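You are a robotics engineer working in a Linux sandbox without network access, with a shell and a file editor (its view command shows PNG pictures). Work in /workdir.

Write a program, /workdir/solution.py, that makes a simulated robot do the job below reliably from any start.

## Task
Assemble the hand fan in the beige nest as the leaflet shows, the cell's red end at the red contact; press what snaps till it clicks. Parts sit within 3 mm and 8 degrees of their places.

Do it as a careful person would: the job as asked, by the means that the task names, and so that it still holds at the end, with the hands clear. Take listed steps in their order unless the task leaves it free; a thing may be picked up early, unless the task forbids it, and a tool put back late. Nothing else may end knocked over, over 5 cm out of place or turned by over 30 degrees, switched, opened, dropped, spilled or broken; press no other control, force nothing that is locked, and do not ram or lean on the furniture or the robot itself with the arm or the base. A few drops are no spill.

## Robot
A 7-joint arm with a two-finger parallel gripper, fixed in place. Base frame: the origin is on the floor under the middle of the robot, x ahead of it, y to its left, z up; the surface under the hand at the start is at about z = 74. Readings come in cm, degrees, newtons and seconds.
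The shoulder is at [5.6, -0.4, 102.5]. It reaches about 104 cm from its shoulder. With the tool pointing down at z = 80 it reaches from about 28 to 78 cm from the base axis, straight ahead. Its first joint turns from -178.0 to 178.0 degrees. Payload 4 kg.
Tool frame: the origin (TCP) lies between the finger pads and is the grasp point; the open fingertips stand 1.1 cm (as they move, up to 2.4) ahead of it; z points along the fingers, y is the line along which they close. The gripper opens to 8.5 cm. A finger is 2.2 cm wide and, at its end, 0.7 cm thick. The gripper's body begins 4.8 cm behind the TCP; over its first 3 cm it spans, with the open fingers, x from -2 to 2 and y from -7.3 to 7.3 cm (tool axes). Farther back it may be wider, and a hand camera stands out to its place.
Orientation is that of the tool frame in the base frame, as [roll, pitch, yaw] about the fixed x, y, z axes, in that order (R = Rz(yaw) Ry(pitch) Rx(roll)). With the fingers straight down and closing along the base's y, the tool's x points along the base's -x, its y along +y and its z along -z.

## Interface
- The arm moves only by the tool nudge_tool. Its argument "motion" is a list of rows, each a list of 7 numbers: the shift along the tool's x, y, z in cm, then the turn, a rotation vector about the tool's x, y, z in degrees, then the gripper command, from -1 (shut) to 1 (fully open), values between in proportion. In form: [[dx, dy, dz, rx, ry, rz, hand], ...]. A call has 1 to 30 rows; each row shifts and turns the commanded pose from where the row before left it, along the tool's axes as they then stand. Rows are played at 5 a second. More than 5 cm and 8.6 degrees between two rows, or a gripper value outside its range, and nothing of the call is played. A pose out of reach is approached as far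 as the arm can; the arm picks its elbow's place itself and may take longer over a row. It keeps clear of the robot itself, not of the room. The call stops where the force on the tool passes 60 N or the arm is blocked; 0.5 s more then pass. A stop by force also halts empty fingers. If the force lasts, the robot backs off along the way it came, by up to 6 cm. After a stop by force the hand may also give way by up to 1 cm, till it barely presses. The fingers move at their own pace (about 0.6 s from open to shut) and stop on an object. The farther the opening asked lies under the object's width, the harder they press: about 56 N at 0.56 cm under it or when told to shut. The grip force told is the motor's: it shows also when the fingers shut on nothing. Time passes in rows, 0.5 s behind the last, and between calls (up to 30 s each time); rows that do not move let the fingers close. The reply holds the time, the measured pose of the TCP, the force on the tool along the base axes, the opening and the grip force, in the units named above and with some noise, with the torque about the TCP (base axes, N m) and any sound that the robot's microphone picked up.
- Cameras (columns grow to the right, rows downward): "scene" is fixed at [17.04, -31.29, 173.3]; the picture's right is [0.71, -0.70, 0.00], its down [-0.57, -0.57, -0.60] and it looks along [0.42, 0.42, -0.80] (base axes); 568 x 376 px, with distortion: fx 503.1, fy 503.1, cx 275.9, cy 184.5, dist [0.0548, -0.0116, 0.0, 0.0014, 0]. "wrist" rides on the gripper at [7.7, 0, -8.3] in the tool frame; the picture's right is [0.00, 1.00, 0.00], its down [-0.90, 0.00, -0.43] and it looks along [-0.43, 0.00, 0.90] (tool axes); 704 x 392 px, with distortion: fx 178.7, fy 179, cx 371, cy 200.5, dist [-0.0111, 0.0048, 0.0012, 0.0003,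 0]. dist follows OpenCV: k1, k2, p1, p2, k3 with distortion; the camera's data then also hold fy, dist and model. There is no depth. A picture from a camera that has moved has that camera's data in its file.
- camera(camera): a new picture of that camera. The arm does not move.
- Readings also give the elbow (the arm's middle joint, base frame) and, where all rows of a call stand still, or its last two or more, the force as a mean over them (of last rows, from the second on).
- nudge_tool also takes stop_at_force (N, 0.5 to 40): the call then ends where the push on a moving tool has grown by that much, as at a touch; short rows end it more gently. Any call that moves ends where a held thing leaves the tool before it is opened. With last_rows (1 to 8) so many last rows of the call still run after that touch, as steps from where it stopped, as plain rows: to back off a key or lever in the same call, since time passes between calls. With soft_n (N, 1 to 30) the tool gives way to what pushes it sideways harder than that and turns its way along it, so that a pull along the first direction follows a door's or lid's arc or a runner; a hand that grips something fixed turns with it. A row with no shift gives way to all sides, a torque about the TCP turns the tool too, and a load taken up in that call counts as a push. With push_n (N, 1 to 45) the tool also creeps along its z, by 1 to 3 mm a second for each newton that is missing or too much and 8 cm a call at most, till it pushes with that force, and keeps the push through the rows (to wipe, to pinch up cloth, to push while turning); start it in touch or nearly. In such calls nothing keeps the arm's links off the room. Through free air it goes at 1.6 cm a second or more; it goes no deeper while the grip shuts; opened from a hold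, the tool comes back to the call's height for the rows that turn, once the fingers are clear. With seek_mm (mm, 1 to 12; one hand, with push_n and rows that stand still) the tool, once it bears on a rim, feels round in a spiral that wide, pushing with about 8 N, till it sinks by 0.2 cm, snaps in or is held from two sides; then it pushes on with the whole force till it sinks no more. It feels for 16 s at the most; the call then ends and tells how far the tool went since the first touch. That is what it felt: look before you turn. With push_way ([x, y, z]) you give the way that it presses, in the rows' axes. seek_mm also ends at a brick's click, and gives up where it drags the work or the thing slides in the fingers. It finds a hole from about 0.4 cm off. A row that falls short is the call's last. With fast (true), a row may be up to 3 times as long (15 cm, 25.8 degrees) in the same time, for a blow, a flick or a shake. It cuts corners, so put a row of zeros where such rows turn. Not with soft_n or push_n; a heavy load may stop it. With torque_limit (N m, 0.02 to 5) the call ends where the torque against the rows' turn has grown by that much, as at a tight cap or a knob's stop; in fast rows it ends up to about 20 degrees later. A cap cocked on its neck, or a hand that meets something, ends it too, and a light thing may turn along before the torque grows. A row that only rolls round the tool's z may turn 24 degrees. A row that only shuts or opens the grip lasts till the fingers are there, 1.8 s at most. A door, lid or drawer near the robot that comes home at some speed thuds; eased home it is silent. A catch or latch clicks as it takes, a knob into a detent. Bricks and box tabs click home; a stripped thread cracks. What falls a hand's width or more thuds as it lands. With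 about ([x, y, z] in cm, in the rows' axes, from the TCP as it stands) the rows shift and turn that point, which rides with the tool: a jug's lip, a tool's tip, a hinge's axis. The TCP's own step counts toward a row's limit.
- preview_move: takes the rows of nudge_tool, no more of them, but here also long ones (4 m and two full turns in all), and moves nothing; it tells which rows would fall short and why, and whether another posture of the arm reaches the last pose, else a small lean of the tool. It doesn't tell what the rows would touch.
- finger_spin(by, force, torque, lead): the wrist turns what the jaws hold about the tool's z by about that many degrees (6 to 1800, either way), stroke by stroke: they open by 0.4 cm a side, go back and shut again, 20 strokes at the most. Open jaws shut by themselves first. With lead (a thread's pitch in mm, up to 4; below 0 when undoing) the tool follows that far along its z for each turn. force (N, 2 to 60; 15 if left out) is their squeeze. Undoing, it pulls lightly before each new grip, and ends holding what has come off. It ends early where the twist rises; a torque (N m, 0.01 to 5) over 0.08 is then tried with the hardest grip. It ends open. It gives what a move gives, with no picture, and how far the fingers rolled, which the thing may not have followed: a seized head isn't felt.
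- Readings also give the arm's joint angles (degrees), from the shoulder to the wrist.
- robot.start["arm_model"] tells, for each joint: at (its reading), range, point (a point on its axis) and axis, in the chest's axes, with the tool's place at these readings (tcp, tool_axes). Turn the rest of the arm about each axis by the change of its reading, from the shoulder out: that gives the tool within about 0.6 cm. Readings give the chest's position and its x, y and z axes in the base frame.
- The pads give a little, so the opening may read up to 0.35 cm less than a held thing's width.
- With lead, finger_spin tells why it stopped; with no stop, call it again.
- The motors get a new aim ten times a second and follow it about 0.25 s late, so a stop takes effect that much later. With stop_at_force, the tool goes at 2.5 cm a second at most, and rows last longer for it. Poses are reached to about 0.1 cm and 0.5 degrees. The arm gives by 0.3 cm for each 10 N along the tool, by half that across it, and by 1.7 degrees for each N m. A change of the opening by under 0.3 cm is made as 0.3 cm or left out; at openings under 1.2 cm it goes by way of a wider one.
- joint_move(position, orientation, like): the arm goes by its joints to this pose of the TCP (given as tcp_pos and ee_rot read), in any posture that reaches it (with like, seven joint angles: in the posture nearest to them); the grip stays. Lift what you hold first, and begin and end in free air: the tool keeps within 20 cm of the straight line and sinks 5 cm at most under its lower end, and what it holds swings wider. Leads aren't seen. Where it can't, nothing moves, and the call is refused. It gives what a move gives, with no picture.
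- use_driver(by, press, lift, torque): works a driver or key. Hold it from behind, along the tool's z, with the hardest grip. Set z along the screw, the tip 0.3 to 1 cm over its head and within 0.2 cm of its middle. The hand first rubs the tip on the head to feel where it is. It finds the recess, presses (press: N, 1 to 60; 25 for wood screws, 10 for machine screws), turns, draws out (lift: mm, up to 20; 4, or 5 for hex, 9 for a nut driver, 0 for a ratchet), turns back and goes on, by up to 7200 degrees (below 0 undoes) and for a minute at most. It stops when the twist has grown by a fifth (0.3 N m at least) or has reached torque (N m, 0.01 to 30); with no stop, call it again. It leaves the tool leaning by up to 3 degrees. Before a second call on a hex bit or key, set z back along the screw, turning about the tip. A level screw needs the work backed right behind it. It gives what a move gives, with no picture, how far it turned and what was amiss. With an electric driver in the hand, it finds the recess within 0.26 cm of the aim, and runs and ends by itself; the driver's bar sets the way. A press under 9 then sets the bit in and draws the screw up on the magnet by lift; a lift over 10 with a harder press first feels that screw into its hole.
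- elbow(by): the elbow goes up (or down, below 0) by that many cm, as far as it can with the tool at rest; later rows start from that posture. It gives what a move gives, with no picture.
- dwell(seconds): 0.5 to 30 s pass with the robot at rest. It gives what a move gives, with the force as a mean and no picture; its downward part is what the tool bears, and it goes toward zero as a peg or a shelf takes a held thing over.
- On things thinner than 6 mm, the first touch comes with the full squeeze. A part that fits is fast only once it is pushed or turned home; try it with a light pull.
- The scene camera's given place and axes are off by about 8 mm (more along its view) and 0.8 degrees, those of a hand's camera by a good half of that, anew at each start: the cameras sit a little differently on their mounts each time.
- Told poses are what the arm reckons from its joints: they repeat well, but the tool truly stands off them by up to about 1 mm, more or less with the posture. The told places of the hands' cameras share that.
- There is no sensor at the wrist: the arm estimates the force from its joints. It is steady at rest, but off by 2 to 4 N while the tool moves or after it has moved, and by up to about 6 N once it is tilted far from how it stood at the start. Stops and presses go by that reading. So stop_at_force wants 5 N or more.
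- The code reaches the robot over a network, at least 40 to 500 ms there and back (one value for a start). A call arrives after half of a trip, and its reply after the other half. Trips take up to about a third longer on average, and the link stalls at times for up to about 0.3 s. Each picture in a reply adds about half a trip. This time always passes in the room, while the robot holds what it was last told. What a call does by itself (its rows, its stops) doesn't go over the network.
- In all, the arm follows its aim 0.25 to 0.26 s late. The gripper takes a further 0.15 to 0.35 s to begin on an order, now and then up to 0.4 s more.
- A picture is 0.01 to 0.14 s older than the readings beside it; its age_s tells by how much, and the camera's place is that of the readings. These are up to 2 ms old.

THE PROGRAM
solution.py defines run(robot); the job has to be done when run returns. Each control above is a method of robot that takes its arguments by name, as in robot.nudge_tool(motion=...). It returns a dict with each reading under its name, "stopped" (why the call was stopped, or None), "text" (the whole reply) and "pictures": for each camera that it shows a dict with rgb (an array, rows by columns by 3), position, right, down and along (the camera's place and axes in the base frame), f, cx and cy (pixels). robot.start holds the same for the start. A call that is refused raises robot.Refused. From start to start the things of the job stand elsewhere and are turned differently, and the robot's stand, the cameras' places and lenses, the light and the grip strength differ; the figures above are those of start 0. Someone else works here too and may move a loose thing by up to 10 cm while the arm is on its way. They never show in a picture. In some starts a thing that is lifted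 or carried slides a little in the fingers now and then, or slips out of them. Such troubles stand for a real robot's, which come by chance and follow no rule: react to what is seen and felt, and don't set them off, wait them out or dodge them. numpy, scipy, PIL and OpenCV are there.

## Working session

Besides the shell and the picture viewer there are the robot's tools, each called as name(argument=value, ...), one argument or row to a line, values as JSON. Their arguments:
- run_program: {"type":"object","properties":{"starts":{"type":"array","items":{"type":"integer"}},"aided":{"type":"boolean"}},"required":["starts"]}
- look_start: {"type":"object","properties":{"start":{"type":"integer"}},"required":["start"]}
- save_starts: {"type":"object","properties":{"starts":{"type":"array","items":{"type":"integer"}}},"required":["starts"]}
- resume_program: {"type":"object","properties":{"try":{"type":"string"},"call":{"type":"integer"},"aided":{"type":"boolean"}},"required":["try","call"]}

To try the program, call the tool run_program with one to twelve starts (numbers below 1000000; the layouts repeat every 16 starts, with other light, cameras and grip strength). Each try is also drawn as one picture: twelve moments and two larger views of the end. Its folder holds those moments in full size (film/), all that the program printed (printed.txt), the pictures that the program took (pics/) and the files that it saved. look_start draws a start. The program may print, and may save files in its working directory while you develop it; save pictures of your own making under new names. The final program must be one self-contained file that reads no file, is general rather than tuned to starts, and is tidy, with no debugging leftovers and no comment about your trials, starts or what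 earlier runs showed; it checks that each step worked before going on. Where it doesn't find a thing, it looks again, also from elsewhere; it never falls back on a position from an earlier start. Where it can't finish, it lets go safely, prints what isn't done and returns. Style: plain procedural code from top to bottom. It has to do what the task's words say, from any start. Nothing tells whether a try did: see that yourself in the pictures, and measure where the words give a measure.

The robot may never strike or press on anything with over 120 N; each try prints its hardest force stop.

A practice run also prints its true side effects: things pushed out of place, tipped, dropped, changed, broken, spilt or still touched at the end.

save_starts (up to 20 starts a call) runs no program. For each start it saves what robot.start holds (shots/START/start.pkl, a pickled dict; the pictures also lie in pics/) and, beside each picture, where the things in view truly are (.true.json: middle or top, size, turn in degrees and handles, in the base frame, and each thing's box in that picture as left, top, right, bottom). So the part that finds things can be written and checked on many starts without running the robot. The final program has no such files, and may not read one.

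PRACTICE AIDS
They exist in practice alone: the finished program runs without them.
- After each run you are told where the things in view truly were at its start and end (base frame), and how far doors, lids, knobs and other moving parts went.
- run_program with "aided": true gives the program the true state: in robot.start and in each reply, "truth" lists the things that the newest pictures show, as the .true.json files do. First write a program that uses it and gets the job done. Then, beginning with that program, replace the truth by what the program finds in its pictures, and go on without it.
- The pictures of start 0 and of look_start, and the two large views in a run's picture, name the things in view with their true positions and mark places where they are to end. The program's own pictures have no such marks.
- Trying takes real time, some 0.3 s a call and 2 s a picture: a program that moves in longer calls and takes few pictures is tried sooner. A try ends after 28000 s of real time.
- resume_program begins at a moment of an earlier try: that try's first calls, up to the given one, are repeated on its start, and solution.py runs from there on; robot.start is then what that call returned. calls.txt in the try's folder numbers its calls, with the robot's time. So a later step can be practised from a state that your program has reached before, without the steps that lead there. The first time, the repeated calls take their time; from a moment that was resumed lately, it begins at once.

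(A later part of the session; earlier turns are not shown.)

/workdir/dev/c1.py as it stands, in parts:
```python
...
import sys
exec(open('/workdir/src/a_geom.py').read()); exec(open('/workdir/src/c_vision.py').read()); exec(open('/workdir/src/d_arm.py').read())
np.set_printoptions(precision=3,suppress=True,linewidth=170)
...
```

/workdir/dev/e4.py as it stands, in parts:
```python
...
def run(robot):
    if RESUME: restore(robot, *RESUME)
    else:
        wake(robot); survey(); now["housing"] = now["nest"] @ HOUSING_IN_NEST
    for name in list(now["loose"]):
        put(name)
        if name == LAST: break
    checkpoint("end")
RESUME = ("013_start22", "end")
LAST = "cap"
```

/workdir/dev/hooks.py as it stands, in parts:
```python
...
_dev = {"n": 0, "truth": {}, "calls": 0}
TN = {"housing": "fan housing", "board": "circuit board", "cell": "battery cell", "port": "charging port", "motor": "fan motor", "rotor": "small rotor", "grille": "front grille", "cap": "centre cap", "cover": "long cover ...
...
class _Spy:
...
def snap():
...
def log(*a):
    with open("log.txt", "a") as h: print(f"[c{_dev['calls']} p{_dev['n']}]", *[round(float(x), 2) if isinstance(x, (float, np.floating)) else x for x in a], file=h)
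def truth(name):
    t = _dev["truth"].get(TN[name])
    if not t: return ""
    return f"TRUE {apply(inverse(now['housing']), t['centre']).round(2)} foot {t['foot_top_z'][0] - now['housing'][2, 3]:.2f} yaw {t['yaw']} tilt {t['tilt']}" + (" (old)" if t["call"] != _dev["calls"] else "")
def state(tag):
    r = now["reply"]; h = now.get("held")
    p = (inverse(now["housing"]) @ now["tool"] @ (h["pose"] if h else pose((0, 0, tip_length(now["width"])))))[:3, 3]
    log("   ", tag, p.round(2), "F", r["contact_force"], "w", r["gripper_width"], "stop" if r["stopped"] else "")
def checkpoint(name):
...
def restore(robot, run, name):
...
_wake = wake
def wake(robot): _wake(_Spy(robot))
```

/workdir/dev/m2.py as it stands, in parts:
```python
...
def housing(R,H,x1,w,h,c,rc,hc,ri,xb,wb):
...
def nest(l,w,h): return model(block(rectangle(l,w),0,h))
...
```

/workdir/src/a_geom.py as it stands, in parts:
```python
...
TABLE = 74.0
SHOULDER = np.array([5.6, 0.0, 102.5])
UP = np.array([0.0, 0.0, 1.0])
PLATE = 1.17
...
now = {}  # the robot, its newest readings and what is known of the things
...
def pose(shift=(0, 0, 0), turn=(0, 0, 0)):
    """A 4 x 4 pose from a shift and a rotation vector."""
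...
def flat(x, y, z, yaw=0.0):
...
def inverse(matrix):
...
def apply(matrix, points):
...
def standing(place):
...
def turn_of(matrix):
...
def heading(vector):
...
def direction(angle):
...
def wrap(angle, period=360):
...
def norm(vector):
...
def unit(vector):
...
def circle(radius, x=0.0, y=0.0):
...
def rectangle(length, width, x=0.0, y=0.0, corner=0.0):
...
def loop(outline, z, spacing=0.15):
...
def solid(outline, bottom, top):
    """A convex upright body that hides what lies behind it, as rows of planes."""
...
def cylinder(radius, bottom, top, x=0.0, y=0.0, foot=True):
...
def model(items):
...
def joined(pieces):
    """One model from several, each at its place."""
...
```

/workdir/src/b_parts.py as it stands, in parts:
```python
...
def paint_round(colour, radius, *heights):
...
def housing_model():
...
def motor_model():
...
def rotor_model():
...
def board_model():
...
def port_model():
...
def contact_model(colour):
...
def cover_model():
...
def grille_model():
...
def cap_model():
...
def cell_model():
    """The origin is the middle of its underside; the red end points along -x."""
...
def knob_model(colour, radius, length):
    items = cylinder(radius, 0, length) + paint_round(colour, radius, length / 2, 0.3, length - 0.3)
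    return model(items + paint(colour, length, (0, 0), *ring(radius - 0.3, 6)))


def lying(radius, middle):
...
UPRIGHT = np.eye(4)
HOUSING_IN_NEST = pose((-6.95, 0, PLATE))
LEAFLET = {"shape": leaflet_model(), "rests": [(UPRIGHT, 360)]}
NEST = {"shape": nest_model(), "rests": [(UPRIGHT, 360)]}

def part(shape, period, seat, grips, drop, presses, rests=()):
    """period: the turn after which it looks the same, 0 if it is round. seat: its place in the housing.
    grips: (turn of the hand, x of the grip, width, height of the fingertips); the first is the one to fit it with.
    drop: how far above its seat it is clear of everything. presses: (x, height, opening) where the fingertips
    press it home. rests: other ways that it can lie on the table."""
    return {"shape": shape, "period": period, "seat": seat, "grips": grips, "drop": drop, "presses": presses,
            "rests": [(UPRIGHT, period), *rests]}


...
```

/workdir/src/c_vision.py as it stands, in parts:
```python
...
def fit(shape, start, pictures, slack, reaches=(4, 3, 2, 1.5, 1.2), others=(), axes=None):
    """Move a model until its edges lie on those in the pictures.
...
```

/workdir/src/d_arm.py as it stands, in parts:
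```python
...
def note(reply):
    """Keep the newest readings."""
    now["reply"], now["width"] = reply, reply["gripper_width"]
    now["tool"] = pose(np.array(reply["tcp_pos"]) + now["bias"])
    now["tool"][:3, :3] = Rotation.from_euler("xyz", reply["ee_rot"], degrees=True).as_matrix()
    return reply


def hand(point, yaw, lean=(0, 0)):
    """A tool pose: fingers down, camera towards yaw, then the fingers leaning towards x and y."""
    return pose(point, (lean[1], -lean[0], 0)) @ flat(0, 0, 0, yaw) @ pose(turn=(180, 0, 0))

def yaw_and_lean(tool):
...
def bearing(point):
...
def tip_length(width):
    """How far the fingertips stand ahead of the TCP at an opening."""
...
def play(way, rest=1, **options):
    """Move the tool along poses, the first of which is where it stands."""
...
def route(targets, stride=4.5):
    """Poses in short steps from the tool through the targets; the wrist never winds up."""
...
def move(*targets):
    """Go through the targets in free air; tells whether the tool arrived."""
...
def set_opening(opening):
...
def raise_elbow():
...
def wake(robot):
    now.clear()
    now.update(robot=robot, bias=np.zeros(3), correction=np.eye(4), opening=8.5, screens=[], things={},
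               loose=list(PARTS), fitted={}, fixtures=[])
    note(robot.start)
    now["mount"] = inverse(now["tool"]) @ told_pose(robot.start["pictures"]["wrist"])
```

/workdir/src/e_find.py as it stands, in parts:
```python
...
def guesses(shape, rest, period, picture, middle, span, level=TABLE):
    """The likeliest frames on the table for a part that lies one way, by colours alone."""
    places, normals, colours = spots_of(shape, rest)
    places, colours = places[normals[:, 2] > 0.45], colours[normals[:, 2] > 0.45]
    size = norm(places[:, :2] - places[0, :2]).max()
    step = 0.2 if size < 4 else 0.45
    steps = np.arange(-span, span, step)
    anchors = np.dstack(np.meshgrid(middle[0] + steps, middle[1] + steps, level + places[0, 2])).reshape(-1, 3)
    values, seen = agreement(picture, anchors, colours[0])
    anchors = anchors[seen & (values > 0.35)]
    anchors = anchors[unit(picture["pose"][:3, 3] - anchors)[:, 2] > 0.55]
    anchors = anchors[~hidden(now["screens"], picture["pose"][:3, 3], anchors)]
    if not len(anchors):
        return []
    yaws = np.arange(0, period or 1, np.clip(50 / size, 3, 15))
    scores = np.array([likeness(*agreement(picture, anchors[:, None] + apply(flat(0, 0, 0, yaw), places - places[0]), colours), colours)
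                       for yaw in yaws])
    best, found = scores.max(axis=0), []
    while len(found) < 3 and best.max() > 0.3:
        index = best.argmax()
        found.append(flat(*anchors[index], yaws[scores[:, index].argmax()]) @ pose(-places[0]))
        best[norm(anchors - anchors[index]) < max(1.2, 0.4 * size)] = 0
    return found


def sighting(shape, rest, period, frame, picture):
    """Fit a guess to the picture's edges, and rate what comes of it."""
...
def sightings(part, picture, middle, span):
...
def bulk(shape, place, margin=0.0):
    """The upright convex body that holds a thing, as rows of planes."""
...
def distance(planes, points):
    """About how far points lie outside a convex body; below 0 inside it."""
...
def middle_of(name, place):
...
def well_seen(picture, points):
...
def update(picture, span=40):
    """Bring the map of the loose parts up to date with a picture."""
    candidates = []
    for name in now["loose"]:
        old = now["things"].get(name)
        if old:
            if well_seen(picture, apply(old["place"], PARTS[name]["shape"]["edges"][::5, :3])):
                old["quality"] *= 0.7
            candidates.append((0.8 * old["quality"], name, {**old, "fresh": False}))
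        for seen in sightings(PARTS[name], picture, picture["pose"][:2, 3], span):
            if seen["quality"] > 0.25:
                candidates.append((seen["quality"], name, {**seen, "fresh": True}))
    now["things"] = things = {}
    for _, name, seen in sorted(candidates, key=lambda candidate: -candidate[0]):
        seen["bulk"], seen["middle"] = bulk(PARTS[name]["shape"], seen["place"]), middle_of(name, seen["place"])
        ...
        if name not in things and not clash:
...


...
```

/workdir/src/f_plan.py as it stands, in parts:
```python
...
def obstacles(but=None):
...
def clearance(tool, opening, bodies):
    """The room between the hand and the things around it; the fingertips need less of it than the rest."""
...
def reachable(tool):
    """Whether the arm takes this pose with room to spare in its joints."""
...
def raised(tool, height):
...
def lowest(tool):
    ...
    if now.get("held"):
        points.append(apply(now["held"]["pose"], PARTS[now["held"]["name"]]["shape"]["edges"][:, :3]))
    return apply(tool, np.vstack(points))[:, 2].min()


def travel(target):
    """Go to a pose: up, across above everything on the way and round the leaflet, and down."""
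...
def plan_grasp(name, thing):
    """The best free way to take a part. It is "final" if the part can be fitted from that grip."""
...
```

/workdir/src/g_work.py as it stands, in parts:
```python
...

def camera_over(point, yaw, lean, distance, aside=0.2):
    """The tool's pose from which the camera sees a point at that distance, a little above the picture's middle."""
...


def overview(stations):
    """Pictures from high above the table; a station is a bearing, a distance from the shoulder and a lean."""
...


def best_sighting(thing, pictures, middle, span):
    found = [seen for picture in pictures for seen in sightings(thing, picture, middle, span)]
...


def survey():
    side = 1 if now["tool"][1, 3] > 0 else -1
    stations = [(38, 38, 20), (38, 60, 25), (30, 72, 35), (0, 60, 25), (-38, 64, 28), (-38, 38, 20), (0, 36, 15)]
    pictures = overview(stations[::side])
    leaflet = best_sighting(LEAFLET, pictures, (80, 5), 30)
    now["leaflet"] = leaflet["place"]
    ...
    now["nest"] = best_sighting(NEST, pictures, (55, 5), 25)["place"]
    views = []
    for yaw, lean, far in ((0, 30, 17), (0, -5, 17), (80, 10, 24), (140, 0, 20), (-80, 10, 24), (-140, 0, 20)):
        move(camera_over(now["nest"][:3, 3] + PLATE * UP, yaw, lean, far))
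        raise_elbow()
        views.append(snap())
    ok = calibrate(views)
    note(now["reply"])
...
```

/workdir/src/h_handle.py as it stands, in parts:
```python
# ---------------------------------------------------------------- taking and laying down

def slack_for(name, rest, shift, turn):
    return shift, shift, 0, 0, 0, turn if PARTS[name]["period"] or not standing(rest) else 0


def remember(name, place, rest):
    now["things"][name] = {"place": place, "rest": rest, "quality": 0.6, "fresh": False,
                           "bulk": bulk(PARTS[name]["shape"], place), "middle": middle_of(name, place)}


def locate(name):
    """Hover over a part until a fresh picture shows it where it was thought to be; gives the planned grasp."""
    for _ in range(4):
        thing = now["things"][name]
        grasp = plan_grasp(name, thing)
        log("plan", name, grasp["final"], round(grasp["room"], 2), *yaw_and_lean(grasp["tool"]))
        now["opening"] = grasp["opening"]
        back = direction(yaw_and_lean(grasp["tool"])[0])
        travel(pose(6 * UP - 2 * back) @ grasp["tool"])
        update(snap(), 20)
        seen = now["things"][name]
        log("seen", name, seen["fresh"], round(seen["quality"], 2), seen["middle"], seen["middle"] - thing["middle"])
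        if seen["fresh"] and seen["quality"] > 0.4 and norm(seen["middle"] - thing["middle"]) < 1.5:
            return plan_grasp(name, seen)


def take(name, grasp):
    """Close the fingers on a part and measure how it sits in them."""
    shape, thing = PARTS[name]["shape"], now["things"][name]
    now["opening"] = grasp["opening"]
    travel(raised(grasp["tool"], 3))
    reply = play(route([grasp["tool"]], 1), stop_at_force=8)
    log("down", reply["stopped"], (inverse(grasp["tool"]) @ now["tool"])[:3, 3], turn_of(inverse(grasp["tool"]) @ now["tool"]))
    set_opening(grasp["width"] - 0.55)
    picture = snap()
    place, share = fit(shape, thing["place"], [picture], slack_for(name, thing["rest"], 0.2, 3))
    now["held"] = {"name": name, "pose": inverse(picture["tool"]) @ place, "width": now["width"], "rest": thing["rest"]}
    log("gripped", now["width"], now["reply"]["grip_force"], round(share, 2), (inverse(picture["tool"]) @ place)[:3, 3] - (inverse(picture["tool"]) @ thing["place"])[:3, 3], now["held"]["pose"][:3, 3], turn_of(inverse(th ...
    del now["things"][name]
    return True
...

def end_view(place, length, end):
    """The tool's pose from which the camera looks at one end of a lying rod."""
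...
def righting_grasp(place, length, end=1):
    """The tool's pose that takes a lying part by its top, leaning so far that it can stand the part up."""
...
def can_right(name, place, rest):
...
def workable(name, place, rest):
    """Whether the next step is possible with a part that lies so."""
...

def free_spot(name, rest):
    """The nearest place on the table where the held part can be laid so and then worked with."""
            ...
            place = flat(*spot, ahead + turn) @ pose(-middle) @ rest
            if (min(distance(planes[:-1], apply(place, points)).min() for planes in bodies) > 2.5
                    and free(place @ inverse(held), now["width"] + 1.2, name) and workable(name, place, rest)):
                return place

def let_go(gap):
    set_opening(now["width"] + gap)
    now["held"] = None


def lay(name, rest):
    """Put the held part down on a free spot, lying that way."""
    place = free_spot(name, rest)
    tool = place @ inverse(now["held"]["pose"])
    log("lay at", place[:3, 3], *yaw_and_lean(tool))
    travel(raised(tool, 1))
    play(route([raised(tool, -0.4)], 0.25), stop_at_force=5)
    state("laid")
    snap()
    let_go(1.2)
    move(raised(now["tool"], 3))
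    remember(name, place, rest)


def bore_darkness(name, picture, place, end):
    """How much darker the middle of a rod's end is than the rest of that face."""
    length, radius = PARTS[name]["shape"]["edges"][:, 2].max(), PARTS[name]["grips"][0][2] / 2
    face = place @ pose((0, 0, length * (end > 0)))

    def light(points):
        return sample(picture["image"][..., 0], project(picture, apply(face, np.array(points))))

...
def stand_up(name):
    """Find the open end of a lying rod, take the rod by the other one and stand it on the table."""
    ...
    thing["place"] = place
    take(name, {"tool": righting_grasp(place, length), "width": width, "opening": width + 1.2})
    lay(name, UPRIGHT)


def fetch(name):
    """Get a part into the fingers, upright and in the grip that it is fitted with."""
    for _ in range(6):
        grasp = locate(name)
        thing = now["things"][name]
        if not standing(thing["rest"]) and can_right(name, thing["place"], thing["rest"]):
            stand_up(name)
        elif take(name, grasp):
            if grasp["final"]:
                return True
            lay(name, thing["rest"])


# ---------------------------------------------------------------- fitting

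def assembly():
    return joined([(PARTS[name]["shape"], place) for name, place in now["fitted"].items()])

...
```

```bash
cd /workdir && python3 - <<'E'
def sub(f,a,b):
    s=open(f).read(); assert a in s,(f,a); open(f,'w').write(s.replace(a,b))
f='src/b_parts.py'
s=open(f).read(); a=s.index('def part(')
s=s[:a]+'''def part(shape, period, seat, grips, drop, press=None, snaps=False, rests=(), hold_off=0.0):
    """period: the turn after which it looks the same, 0 if it is round. seat: its place in the housing.
    grips: (turn of the hand, x of the grip, width, height of the fingertips); the first is the one to fit it with.
    drop: how far above its seat it is clear of everything. press: (x, height, opening) for the fingertips to
    press it home. rests: other ways that it can lie. hold_off: how far above its seat the fingers must let it go."""
    return {"shape": shape, "period": period, "seat": pose(seat), "grips": grips, "drop": drop, "press": press,
            "snaps": snaps, "rests": [(UPRIGHT, period), *rests], "hold off": hold_off}


CONTACT_GRIPS = [(0, 0, 2.4, 1.25), (90, 0, 0.71, 0.7)]

PARTS = {  # in the leaflet's order
    "housing": part(housing_model(), 360, (0, 0, 0), [(0, 6.3, 4.0, 0.25)], 1.4),
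    "motor": part(motor_model(), 0, (0, 0, 0.21), [(0, 0, 2.4, 0.85)], 0.7, (0, 1.45, 1.3), True),
    "rotor": part(rotor_model(), 72, (0, 0, 1.71), [(0, 0, 2.4, 1.12)], 1.0, (0, 1.72, 0), True),
    "board": part(board_model(), 360, (7.14, 0, 0.72), [(0, 0, 1.2, 0.55), (90, 0, 2.8, 0.35)], 0.8, (0, 0.98, 0.6), hold_off=0.3),
    "port": part(port_model(), 180, (17.95, 0, 0.32), [(0, 0, 1.62, 0.9), (90, 0, 1.02, 0.5)], 0.9, (0, 2.08, 0)),
    "black contact": part(contact_model("black"), 180, (16.78, 0, 0.31), CONTACT_GRIPS, 1.0, (-0.6, 1.9, 0)),
    "red contact": part(contact_model("red"), 180, (9.4, 0, 0.31), CONTACT_GRIPS, 1.0, (0.6, 1.9, 0)),
    "cell": part(cell_model(), 360, (13.09, 0, 0.41), [(0, 0, 1.8, 0.7)], 1.9, (0, 1.78, 0)),
    "cover": part(cover_model(), 360, (12.02, 0, 1.0), [(0, 0.6, 4.0, 0.6)], 1.6, (0.6, 1.7, 0), True),
    "key": part(knob_model("orange", 0.59, 1.55), 0, (7.99, 0, 1.7), [(0, 0, 1.2, 1.1)], 1.1, (0, 1.58, 0), True, [(lying(0.59, 0.78), 180)]),
    "knob": part(knob_model("white", 0.7, 1.92), 0, (6.29, 0, 1.7), [(0, 0, 1.4, 1.25)], 1.6, (0, 1.97, 0), True, [(lying(0.7, 0.96), 180)]),
    "grille": part(grille_model(), 0, (0, 0, 2.6), [(0, 0, 2.6, 1.52)], 0.5, (0, 2.14, 0), True),
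    "cap": part(cap_model(), 0, (0, 0, 3.81), [(0, 0, 3.3, 0.4)], 1.0, (0, 1.13, 0), True),
}


'''
open(f,'w').write(s)
sub(f,'''    items = cylinder(radius, 0, length) + paint_round(colour, radius, length / 2, 0.3, length - 0.3)
''','''    items = solid(circle(radius - 0.07), 0, length) + loop(circle(radius - 0.01), 0) + loop(circle(radius - 0.07), length)
    items += [("flank", (0, 0, radius, 0, length - 0.1))] + paint_round(colour, radius, length / 2, 0.3, length - 0.3)
''')
f='src/e_find.py'
sub(f,'''        found.append(flat(*anchors[index], yaws[scores[:, index].argmax()]) @ pose(-places[0]))
        best[norm(anchors - anchors[index]) < max(1.2, 0.4 * size)] = 0
''','''        turn = scores[:, index].argmax()
        near = norm(anchors - anchors[index]) < max(1.2, 0.4 * size)
        weights = near * np.maximum(scores[turn] - 0.8 * best[index], 0)
        found.append(flat(*(weights @ anchors / weights.sum()), yaws[turn]) @ pose(-places[0]))
        best[near] = 0
''')
sub(f,'''        old = now["things"].get(name)
        if old:
''','''        old, part = now["things"].get(name), PARTS[name]
        found = sightings(part, picture, picture["pose"][:2, 3], span)
        if old:
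''')
sub(f,'''            if well_seen(picture, apply(old["place"], PARTS[name]["shape"]["edges"][::5, :3])):
                old["quality"] *= 0.7
''','''            if well_seen(picture, apply(old["place"], part["shape"]["edges"][::5, :3])):
                old["quality"] *= 0.7
                turns = part["period"] or not standing(old["rest"])
                found.append(sighting(part["shape"], old["rest"], turns, old["place"] @ inverse(old["rest"]), picture))
''')
sub(f,'for seen in sightings(PARTS[name], picture, picture["pose"][:2, 3], span):','for seen in found:')
sub(f,'''    for name in now["loose"]:
        old, part''','''    for name in now["loose"]:
        if now["held"] and name == now["held"]["name"]:
            continue
        old, part''')
f='src/d_arm.py'
sub(f,'''    now["tool"][:3, :3] = Rotation.from_euler("xyz", reply["ee_rot"], degrees=True).as_matrix()
''','''    now["tool"][:3, :3] = Rotation.from_euler("xyz", reply["ee_rot"], degrees=True).as_matrix()
    if any(row.startswith("heard") and ("snap" in row or "click" in row) for row in reply.get("text", "").splitlines()):
        now["clicked"] = True
    if now["held"] and ("left the tool" in str(reply["stopped"]) or now["width"] < now["held"]["width"] - 0.4):
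        now["last seen"][now["held"]["name"]] = now["tool"][:3, 3] + 2 * now["tool"][:3, 2]
        now["held"] = None
''')
sub(f,'''               loose=list(PARTS), fitted={}, fixtures=[])''','''               loose=list(PARTS), fitted={}, fixtures=[], held=None, clicked=False)
    now["last seen"] = {}''')
sub('src/f_plan.py','now.get("held")','now["held"]')

s=open('src/h_handle.py').read()
def between(a,b): return s[s.index(a):s.index(b)]
new='''# ---------------------------------------------------------------- taking and laying down

def slack_for(name, rest, shift, turn):
    return shift, shift, 0, 0, 0, turn if PARTS[name]["period"] or not standing(rest) else 0


def remember(name, place, rest):
    now["things"][name] = {"place": place, "rest": rest, "quality": 0.6, "fresh": False,
                           "bulk": bulk(PARTS[name]["shape"], place), "middle": middle_of(name, place)}


def free(tool, opening, name=None):
    return reachable(tool) and reachable(raised(tool, 6)) and clearance(tool, opening, obstacles(but=name)) > 0.5


def retreat(height=3.0):
    for _ in range(3):
        if move(raised(now["tool"], height)):
            return


def look_for(name):
    """Look for a part from several sides where it was last, then all over the table; tells whether it was seen."""
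    now["opening"], views = 8.5, []
    if name in now["last seen"]:
        point = np.r_[now["last seen"][name][:2], TABLE]
        for twist, lean, far in ((0, 25, 22), (70, 25, 22), (-70, 25, 22), (0, 40, 28)):
            views.append(camera_over(point, bearing(point) + twist, lean, far))
    for view in [view for view in views if free(view, 8.5)] + [station_pose(*station) for station in STATIONS + MORE_STATIONS]:
        travel(view)
        update(snap())
        log("look for", name, now["things"].get(name, {}).get("quality"))
        if name in now["things"] and now["things"][name]["quality"] > 0.35:
            return True
    return name in now["things"]


def hover_pose(name, thing, grasp):
    """Above a grasp, and drawn back so that the camera looks straight down on a small part."""
    hover = raised(grasp["tool"], 6)
    offset = (thing["middle"] - (hover @ now["mount"])[:3, 3]) * (1, 1, 0)
    small = np.ptp(PARTS[name]["shape"]["edges"][:, 0]) < 7
    for share in ((1, 0.6, 0.3) if small else (0.3,)):
        tool = pose(share * offset) @ hover
        if reachable(tool) and clearance(tool, grasp["opening"], obstacles()) > 1:
            return tool
    return hover


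def locate(name):
    """Hover over a part until a fresh picture shows it where it was thought to be; gives the planned grasp."""
    for _ in range(6):
        if name not in now["things"] and not look_for(name):
            return None
        thing = now["things"][name]
        grasp = plan_grasp(name, thing)
        if grasp:
            now["opening"] = grasp["opening"]
            travel(hover_pose(name, thing, grasp))
            update(snap(), 20)
        seen = now["things"].get(name)
        log("seen", name, seen and (seen["fresh"], round(seen["quality"], 2), seen["middle"], seen["middle"] - thing["middle"]), truth(name, 0))
        if not (grasp and seen and seen["fresh"]):
            now["things"].pop(name, None)
            now["last seen"][name] = thing["middle"]
        elif norm(seen["middle"] - thing["middle"]) < 1.5:
            return plan_grasp(name, seen)
    return None


def take(name, grasp):
    """Close the fingers on a part and measure how it sits in them; tells whether they have it."""
    shape, thing = PARTS[name]["shape"], now["things"][name]
    now["opening"] = grasp["opening"]
    travel(raised(grasp["tool"], 3))
    play(route([grasp["tool"]], 1), stop_at_force=8)
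    miss = norm(now["tool"][:3, 3] - grasp["tool"][:3, 3])
    log("take", grasp.get("final"), grasp.get("room"), *yaw_and_lean(grasp["tool"]), "miss", miss)
    if miss < 0.3:
        set_opening(grasp["width"] - 0.55)
        picture = snap()
        place, share = fit(shape, thing["place"], [picture], slack_for(name, thing["rest"], 0.15, 3))
        log("gripped", now["width"], now["reply"]["grip_force"], share, ((inverse(picture["tool"]) @ place)[:3, 3] - (inverse(picture["tool"]) @ thing["place"])[:3, 3])[:2], (inverse(picture["tool"]) @ place)[:3, 3], turn_of(inverse(thing["place"]) @ place).round(1))
        if abs(now["width"] - grasp["width"]) < 0.25 and share > 0.25:
            now["held"] = {"name": name, "pose": inverse(picture["tool"]) @ place, "width": now["width"], "rest": thing["rest"]}
            del now["things"][name]
            return True
        set_opening(grasp["opening"])
    retreat()
    return False


'''+between('def end_view','def let_go')+'''def let_go(gap):
    now["held"] = None
    set_opening(now["width"] + gap)
    retreat()


def lay(name, rest):
    """Put the held part down on a free spot, lying that way."""
    for _ in range(3):
        place = free_spot(name, rest)
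        tool = place @ inverse(now["held"]["pose"])
        log("lay at", place[:3, 3], *yaw_and_lean(tool))
        travel(raised(tool, 3.5))
        if now["held"]:
            update(snap(), 12)
        if not now["held"] or clear_of_all(name, place, 1.5):
            break
    if now["held"]:
        play(route([raised(tool, 1), raised(tool, -1)], 0.4), stop_at_force=5)
        log("laid", (now["tool"][:3, 3] - tool[:3, 3]).round(2))
    if now["held"]:
        let_go(1.2)
        remember(name, place, rest)


'''+between('def bore_darkness','def fetch').replace('''    take(name, {"tool": righting_grasp(place, length), "width": width, "opening": width + 1.2})
    lay(name, UPRIGHT)''','''    if share > 0.4 and take(name, {"tool": righting_grasp(place, length), "width": width, "opening": width + 1.2}):
        lay(name, UPRIGHT)''')+'''def fetch(name):
    """Get a part into the fingers, upright and in the grip that it is fitted with."""
    for _ in range(10):
        grasp = locate(name)
        if not grasp:
            return False
        thing = now["things"][name]
        if not standing(thing["rest"]) and can_right(name, thing["place"], thing["rest"]):
            stand_up(name)
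        elif take(name, grasp):
            if grasp["final"]:
                return True
            lay(name, thing["rest"])
    return False


'''
new=new.replace('''def free_spot(name, rest):''','''def clear_of_all(name, place, room):
    points = apply(place, PARTS[name]["shape"]["edges"][::3, :3])
    return min(distance(planes[:-1], points).min() for planes in obstacles()) > room


def free_spot(name, rest):''').replace('''            if (min(distance(planes[:-1], apply(place, points)).min() for planes in bodies) > 2.5
                    and free(''','''            if (clear_of_all(name, place, 2.5) and free(''').replace('''            if (clear_of_all(name, place, 2.5) and free(place @ inverse(held), now["width"] + 1.2, name) and workable(name, place, rest)):''','''            if clear_of_all(name, place, 2.5) and free(place @ inverse(held), now["width"] + 1.2) and workable(name, place, rest):''')
open('src/h_handle.py','w').write(new)

f='src/g_work.py'
s=open(f).read()
a=s.index('def overview'); b=s.index('def best_sighting')
s=s[:a]+'''def station_pose(angle, radius, lean):
    """The tool's pose high above the table, at a bearing and a distance from the shoulder."""
    point = SHOULDER + radius * direction(angle)
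    return hand((*point[:2], TABLE + 19), angle, lean * direction(angle)[:2])


def pictures_from(views):
    pictures = []
    for view in views:
        move(view)
        raise_elbow()
        pictures.append(snap())
    return pictures


'''+s[b:]
s=s.replace('''    stations = [(38, 38, 20), (38, 60, 25), (30, 72, 35), (0, 60, 25), (-38, 64, 28), (-38, 38, 20), (0, 36, 15)]
    pictures = overview(stations[::side])
''','''    pictures = pictures_from(station_pose(*station) for station in STATIONS[::side])
''').replace('''    views = []
    for yaw, lean, far in ((0, 30, 17), (0, -5, 17), (80, 10, 24), (140, 0, 20), (-80, 10, 24), (-140, 0, 20)):
        move(camera_over(now["nest"][:3, 3] + PLATE * UP, yaw, lean, far))
        raise_elbow()
        views.append(snap())
''','''    views = pictures_from(camera_over(now["nest"][:3, 3] + PLATE * UP, *view) for view in NEST_VIEWS)
''').replace('''def camera_over''','''STATIONS = [(38, 38, 20), (38, 60, 25), (30, 72, 35), (0, 60, 25), (-38, 64, 28), (-38, 38, 20), (0, 36, 15)]
MORE_STATIONS = [(-60, 50, 20), (-20, 50, 20), (-25, 70, 35), (18, 48, 20), (48, 72, 35), (60, 50, 20)]
NEST_VIEWS = [(0, 30, 17), (0, -5, 17), (80, 10, 24), (140, 0, 20), (-80, 10, 24), (-140, 0, 20)]


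def camera_over''').rstrip()+'''
    now["housing"] = now["nest"] @ HOUSING_IN_NEST
    return ok


'''
open(f,'w').write(s)
E
cat > src/i_fit.py <<'E'
# ---------------------------------------------------------------- fitting

def assembly():
    return joined([(PARTS[name]["shape"], place) for name, place in now["fitted"].items()])


def seat_pose(name):
    """The tool's pose in which the held part is in its seat, with the camera towards the ring where there is a choice."""
    part, held = PARTS[name], now["held"]["pose"]
    seat = now["housing"] @ part["seat"]
    off = heading((seat @ inverse(held))[:3, 0]) - heading(seat[:3, 0]) - 180
    turn = min(range(0, 360, part["period"] if part["period"] >= 180 else 1), key=lambda turn: abs(wrap(off + turn)))
    return seat @ flat(0, 0, 0, turn) @ inverse(held)


def measure(name):
    """From one picture: where the housing is, and how the held part sits; tells whether it has kept its place in the fingers."""
    picture, shape, held = snap(), PARTS[name]["shape"], now["held"]
    expected = picture["tool"] @ held["pose"]
    place, share = fit(shape, expected, [picture], slack_for(name, UPRIGHT, 0.15, 2), others=[(assembly()["solids"], now["housing"])])
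    line = ["  held", share, (inverse(picture["tool"]) @ place)[:2, 3] - held["pose"][:2, 3], turn_of(place @ inverse(expected))[2]]
    if now["fitted"]:
        old = now["housing"]
        now["housing"], base = fit(assembly(), old, [picture], (0.05, 0.05, 0, 0, 0, 0.3), (2, 1.5, 1.2), [(shape["solids"], place)])
        line += ["base", base, (inverse(old) @ now["housing"])[:2, 3], turn_of(inverse(old) @ now["housing"])[2]]
    error = inverse(now["housing"] @ PARTS[name]["seat"]) @ place
    log(*line, "err", error[:3, 3].round(2), truth(name, 1))
    return share > 0.3 and norm(place[:3, 3] - expected[:3, 3]) < 0.15


def push(force, **options):
    """Bear down with a force. The arm gives outwards under load, so the push leans a little towards its base."""
    way = unit(-UP - 0.25 * direction(bearing(now["tool"][:3, 3]))) @ now["tool"][:3, :3]
    return play([], rest=6, push_n=force, push_way=list(map(float, way)), **options)


def insert(name):
    """Lower the held part into its seat and let go; tells whether it went in."""
    part = PARTS[name]
    for attempt in range(3):
        travel(raised(seat_pose(name), part["drop"] + 0.6))
        if not now["held"] or not measure(name):
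            break
        seat = seat_pose(name)
        move(raised(seat, part["drop"] + 0.2))
        if now["held"]:
            play(route([raised(seat, part["hold off"] or -0.4)], 0.25), stop_at_force=6)
            state("touch")
        limit = seat[2, 3] + part["hold off"] + 0.12 * part["snaps"] + 0.15
        if now["held"] and now["tool"][2, 3] > limit:
            play([], rest=6, push_n=10, seek_mm=2 + attempt)
            state("sought"); log(now["reply"]["text"].split("\n")[-3:])
        if not now["held"]:
            break
        if now["tool"][2, 3] < limit:
            place = inverse(now["housing"]) @ now["tool"] @ now["held"]["pose"]
            now["placed"] = part["seat"] @ flat(0, 0, 0, heading(place[:3, 0]))
            let_go(0.45)
            return True
        retreat(part["drop"])
    if now["held"]:
        lay(name, UPRIGHT)
    return False


def press(name):
    """Press a part home with the fingertips, till it clicks if it snaps; tells whether it is home."""
    part = PARTS[name]
    x, height, opening = part["press"]
    home = hand(apply(now["housing"] @ part["seat"], (x, 0, height + tip_length(opening))), yaw_and_lean(now["tool"])[0])
    move(raised(home, 3))
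    set_opening(opening)
    move(raised(home, 1.2))
    play(route([raised(home, -0.4)], 0.25), stop_at_force=6)
    first = now["tool"][2, 3] - home[2, 3]
    force = 0
    if first < 0.45:
        for force in (10, 18, 26, 34, 40, 45):
            push(force)
            if now["clicked"] or not part["snaps"]:
                break
        else:
            play(route([raised(now["tool"], -0.3)], 0.1), rest=4)
    proud = now["tool"][2, 3] - home[2, 3]
    log("pressed", first, proud, force, now["reply"]["contact_force"], now["clicked"])
    retreat(3.5)
    return abs(proud) < 0.22 and (now["clicked"] or not part["snaps"])


def inspect(name):
    """Look at a part in its seat; tells whether it is there and the housing still lies in the nest."""
    shape, now["opening"] = PARTS[name]["shape"], 5
    expected = now["housing"] @ now["placed"]
    travel(camera_over(middle_of(name, expected), yaw_and_lean(now["tool"])[0], 0, 17, 0.1))
    picture = snap()
    place, share = fit(shape, expected, [picture], slack_for(name, UPRIGHT, 0.2, 3), others=[(assembly()["solids"], now["housing"])])
    base = 0
    if now["fitted"]:
        now["housing"], base = fit(assembly(), now["housing"], [picture], (0.1, 0.1, 0, 0, 0, 0.5), (3, 2, 1.5, 1.2), [(shape["solids"], place)])
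    else:
        now["housing"] = place
    now["placed"] = inverse(now["housing"]) @ place
    off = inverse(now["nest"] @ HOUSING_IN_NEST) @ now["housing"]
    log("SEATED", name, share, base, (now["placed"][:3, 3] - PARTS[name]["seat"][:3, 3])[:2], wrap(heading(now["placed"][:3, 0]), 180), "housing", off[:2, 3], heading(off[:3, 0]), truth(name, 1))
    return share > 0.35 and norm(now["placed"][:3, 3] - PARTS[name]["seat"][:3, 3]) < 0.3 and norm(off[:3, 3]) < 0.3


def install(name):
    """Fetch a part, fit it and check it; tells whether that is done."""
    part = PARTS[name]
    for _ in range(8):
        now["clicked"] = False
        if not fetch(name):
            return False
        if not insert(name):
            continue
        if (not part["press"] or press(name)) and inspect(name):
            now["loose"].remove(name)
            now["fitted"][name] = now["placed"]
            bodies = HOUSING_BODIES if name == "housing" else [part["shape"]]
            now["fixtures"] += [bulk(body, now["housing"] @ now["placed"]) for body in bodies]
            return True
        return False
    return False


def run(robot):
    wake(robot)
    if survey():
        for name in PARTS:
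            if not install(name):
                break
    if now["held"]:
        lay(now["held"]["name"], now["held"]["rest"])
    now["opening"] = 8.5
    retreat(10)
    print("Not fitted: " + ", ".join(now["loose"]) if now["loose"] else "The fan is assembled.")
E
python3 - <<'E'
def sub(f,a,b):
    s=open(f).read(); assert a in s,(f,a); open(f,'w').write(s.replace(a,b))
sub('/workdir/src/b_parts.py','LEAFLET = {','HOUSING_BODIES = [model(loop(circle(5.05), 3.0)), model(loop(rectangle(14.6, 4, 11.7), 1.4))]\nLEAFLET = {')
f='/workdir/dev/hooks.py'
s=open(f).read(); a=s.index('def truth'); b=s.index('def state')
s=s[:a]+'''def truth(name, rel):
    t = _dev["truth"].get(TN[name])
    if not t: return ""
    c = apply(inverse(now["housing"] @ PARTS[name]["seat"]), t["centre"])[:2].round(2) if rel else t["centre"][:2]
    return f"TRUE {c} foot {t['foot_top_z'][0] - (rel and (now['housing'] @ PARTS[name]['seat'])[2, 3] + .03):.1f} yaw {t['yaw']} tilt {t['tilt']}" + (" (old)" if t["call"] != _dev["calls"] else "")
'''+s[b:]+'''RESUME = None
_install, _survey = install, survey
def install(name):
    if name not in now["loose"]: return True
    checkpoint(name); return _install(name)
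def survey():
    if RESUME: restore(now["robot"].r, *RESUME); return True
    return _survey()
'''
s=s.replace('def wake(robot): _wake(_Spy(robot))','''def wake(robot):
    if RESUME: now["robot"] = _Spy(robot)
    else: _wake(_Spy(robot))''')
s=s.replace('''    p = (inverse(now["housing"]) @ now["tool"]''','''    p = (inverse(now["housing"] @ (PARTS[h["name"]]["seat"] if h else np.eye(4))) @ now["tool"]''')
open(f,'w').write(s)
E
./mk.sh dev/hooks.py
```

```text
(no output)
```

run_program(
  starts=[16,17,18,19],
  aided=true,
)

```text
start 16: the program ran to its end; ended at 204 s after 119 calls; force stops 0; side effects: none; picture: runs/015_start16/film.png
truly, at the start (base frame, cm): fan housing middle [54.1, 38.3, 75.5], turned 161.0 degrees; circuit board middle [40.1, -7.4, 74.9], turned 159.0 degrees; red contact middle [78.0, 2.3, 74.9], turned -122.0 degrees; black contact middle [72.0, -5.1, 74.9], turned 113.0 degrees; battery cell middle [67.1, -16.3, 74.9], turned -55.0 degrees; charging port middle [73.1, 15.2, 75.0], turned 93.0 degrees; fan motor middle [69.7, 0.0, 75.2], turned 57.0 degrees; small rotor middle [74.5, 23.4, 74.8], turned -69.0 degrees; front grille middle [76.0, 58.2, 75.0], turned -169.0 degrees; centre cap middle [47.1, 14.0, 74.6], turned 163.0 degrees; long cover middle [78.7, -21.4, 74.8], turned -37.0 degrees; speed knob middle [77.9, 6.6, 74.7], turned 117.0 degrees; power key middle [55.5, 1.0, 74.6], turned -135.0 degrees
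truly, at the end (base frame, cm): fan housing middle [58.8, 15.8, 76.7], turned -90.0 degrees; circuit board middle [58.8, 15.6, 76.8], turned -90.0 degrees; red contact middle [78.0, 2.3, 74.9], turned -122.0 degrees; black contact middle [72.0, -5.1, 74.9], turned 113.0 degrees; battery cell middle [67.1, -16.3, 74.9], turned -55.0 degrees; charging port middle [73.1, 15.2, 75.0], turned 93.0 degrees; small rotor middle [58.8, 23.0, 77.8], turned 3.0 degrees; front grille middle [76.0, 58.2, 75.0], turned -169.0 degrees; centre cap middle [47.1, 14.0, 74.6], turned 163.0 degrees; long cover middle [78.7, -21.4, 74.8], turned -37.0 degrees; speed knob middle [77.9, 6.6, 74.7], turned 117.0 degrees; power key middle [55.5, 1.0, 74.6], turned -135.0 degrees; leaflet middle [91.7, 16.0, 87.3], turned -90.0 degrees
Not fitted: board, port, black contact, red contact, cell, cover, key, knob, grille, cap

start 17: the program ran to its end; ended at 162 s after 62 calls; force stops 0; side effects: none; picture: runs/015_start17/film.png
truly, at the start (base frame, cm): fan housing middle [39.1, 23.3, 75.5], turned 139.0 degrees; circuit board middle [74.0, -29.1, 74.9], turned 167.0 degrees; red contact middle [72.0, -8.4, 74.9], turned 37.0 degrees; black contact middle [68.5, -22.5, 74.9], turned 112.0 degrees; battery cell middle [69.7, -37.1, 74.9], turned 90.0 degrees; charging port middle [58.6, -40.0, 75.0], turned 50.0 degrees; fan motor middle [69.6, 24.7, 75.2], turned 29.0 degrees; small rotor middle [64.9, 13.2, 74.8], turned 162.0 degrees; front grille middle [81.4, 31.6, 75.0], turned -56.0 degrees; centre cap middle [64.0, -28.8, 74.6], turned -139.0 degrees; long cover middle [43.3, -30.9, 74.8], turned 114.0 degrees; speed knob middle [49.6, -48.4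, 74.7], turned 92.0 degrees; power key middle [55.2, -22.6, 74.6], turned -118.0 degrees; leaflet middle [86.5, -2.7, 87.3], turned -90.0 degrees
truly, at the end (base frame, cm): fan housing middle [39.1, 23.3, 75.5], turned 139.0 degrees; circuit board middle [74.0, -29.1, 74.9], turned 167.0 degrees; red contact middle [72.0, -8.4, 74.9], turned 37.0 degrees; black contact middle [68.5, -22.5, 74.9], turned 112.0 degrees; battery cell middle [69.7, -37.1, 74.9], turned 90.0 degrees; charging port middle [58.6, -40.0, 75.0], turned 50.0 degrees; fan motor middle [69.6, 24.7, 75.2], turned 29.0 degrees; small rotor middle [64.9, 13.2, 74.8], turned 162.0 degrees; front grille middle [81.4, 31.6, 75.0], turned -56.0 degrees; centre cap middle [64.0, -28.8, 74.6], turned -139.0 degrees; long cover middle [43.3, -30.9, 74.8], turned 114.0 degrees; speed knob middle [49.6, -48.4, 74.7], turned 92.0 degrees; power key middle [55.2, -22.6, 74.6], turned -118.0 degrees
Not fitted: housing, motor, rotor, board, port, black contact, red contact, cell, cover, key, knob, grille, cap

start 18: the program ran to its end; ended at 684 s after 288 calls; force stops 0; side effects: none; picture: runs/015_start18/film.png
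truly, at the start (base frame, cm): fan housing middle [48.5, 37.8, 75.5], turned -129.0 degrees; circuit board middle [66.4, -41.6, 74.9], turned -132.0 degrees; red contact middle [71.1, 2.4, 74.9], turned -5.0 degrees; black contact middle [56.9, -14.6, 74.9], turned -35.0 degrees; battery cell middle [64.8, -15.2, 74.9], turned 119.0 degrees; charging port middle [62.2, -35.1, 75.0], turned 147.0 degrees; fan motor middle [66.5, 5.8, 75.2], turned -58.0 degrees; small rotor middle [69.4, 21.7, 74.8], turned -102.0 degrees; front grille middle [82.0, 37.2, 75.0], turned -52.0 degrees; centre cap middle [56.5, 21.2, 74.6], turned 45.0 degrees; long cover middle [47.8, -29.2, 74.8], turned -80.0 degrees; speed knob middle [71.6, -1.8, 74.7], turned -159.0 degrees; power key middle [58.6, -45.7, 74.6], turned -75.0 degrees
truly, at the end (base frame, cm): fan housing middle [50.7, 2.2, 77.2], turned -117.0 degrees; circuit board middle [50.6, 2.0, 77.3], turned -117.0 degrees; red contact middle [71.1, 2.4, 74.9], turned -5.0 degrees; black contact middle [56.9, -14.6, 74.9], turned -35.0 degrees; battery cell middle [64.8, -15.2, 74.9], turned 119.0 degrees; charging port middle [53.7, -10.0, 76.2], turned -89.0 degrees; fan motor middle [53.9, 8.4, 77.2], turned 0.0 degrees; small rotor middle [54.1, 8.4, 78.4], turned -58.0 degrees; front grille middle [82.0, 37.2, 75.0], turned -52.0 degrees; centre cap middle [56.5, 21.2, 74.6], turned 45.0 degrees; long cover middle [47.8, -29.2, 74.8], turned -80.0 degrees; speed knob middle [71.6, -1.8, 74.7], turned -159.0 degrees; power key middle [58.6, -45.7, 74.6], turned -75.0 degrees; leaflet middle [87.1, 0.5, 87.3], turned -90.0 degrees
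Not fitted: port, black contact, red contact, cell, cover, key, knob, grille, cap

start 19: the program ran to its end; ended at 128 s after 54 calls; force stops 0; side effects: none; picture: runs/015_start19/film.png
truly, at the start (base frame, cm): fan housing middle [49.4, 53.2, 75.5], turned 63.0 degrees; circuit board middle [69.0, 12.5, 74.9], turned 2.0 degrees; red contact middle [56.0, -5.4, 74.9], turned 7.0 degrees; black contact middle [67.5, 2.3, 74.9], turned 72.0 degrees; battery cell middle [51.5, -18.3, 74.9], turned -139.0 degrees; charging port middle [57.9, -24.9, 75.0], turned 66.0 degrees; fan motor middle [44.1, 20.2, 75.2], turned -38.0 degrees; small rotor middle [62.4, 29.4, 74.8], turned -32.0 degrees; front grille middle [71.1, 55.3, 75.0], turned 48.0 degrees; centre cap middle [65.6, -2.7, 74.6], turned -173.0 degrees; long cover middle [70.2, -20.8, 74.8], turned 102.0 degrees; speed knob middle [63.9, -32.1, 74.7], turned 1.0 degrees; power key middle [45.9, -17.7, 74.6], turned 29.0 degrees
truly, at the end (base frame, cm): fan housing middle [49.4, 53.2, 75.5], turned 63.0 degrees; circuit board middle [69.0, 12.5, 74.9], turned 2.0 degrees; red contact middle [56.0, -5.4, 74.9], turned 7.0 degrees; black contact middle [67.5, 2.3, 74.9], turned 72.0 degrees; battery cell middle [51.5, -18.3, 74.9], turned -139.0 degrees; charging port middle [57.9, -24.9, 75.0], turned 66.0 degrees; fan motor middle [44.1, 20.2, 75.2], turned -38.0 degrees; small rotor middle [62.4, 29.4, 74.8], turned -32.0 degrees; front grille middle [71.1, 55.3, 75.0], turned 48.0 degrees; centre cap middle [65.6, -2.7, 74.6], turned -173.0 degrees; long cover middle [70.2, -20.8, 74.8], turned 102.0 degrees; speed knob middle [63.9, -32.1, 74.7], turned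 1.0 degrees; power key middle [45.9, -17.7, 74.6], turned 29.0 degrees
Not fitted: housing, motor, rotor, board, port, black contact, red contact, cell, cover, key, knob, grille, cap
```

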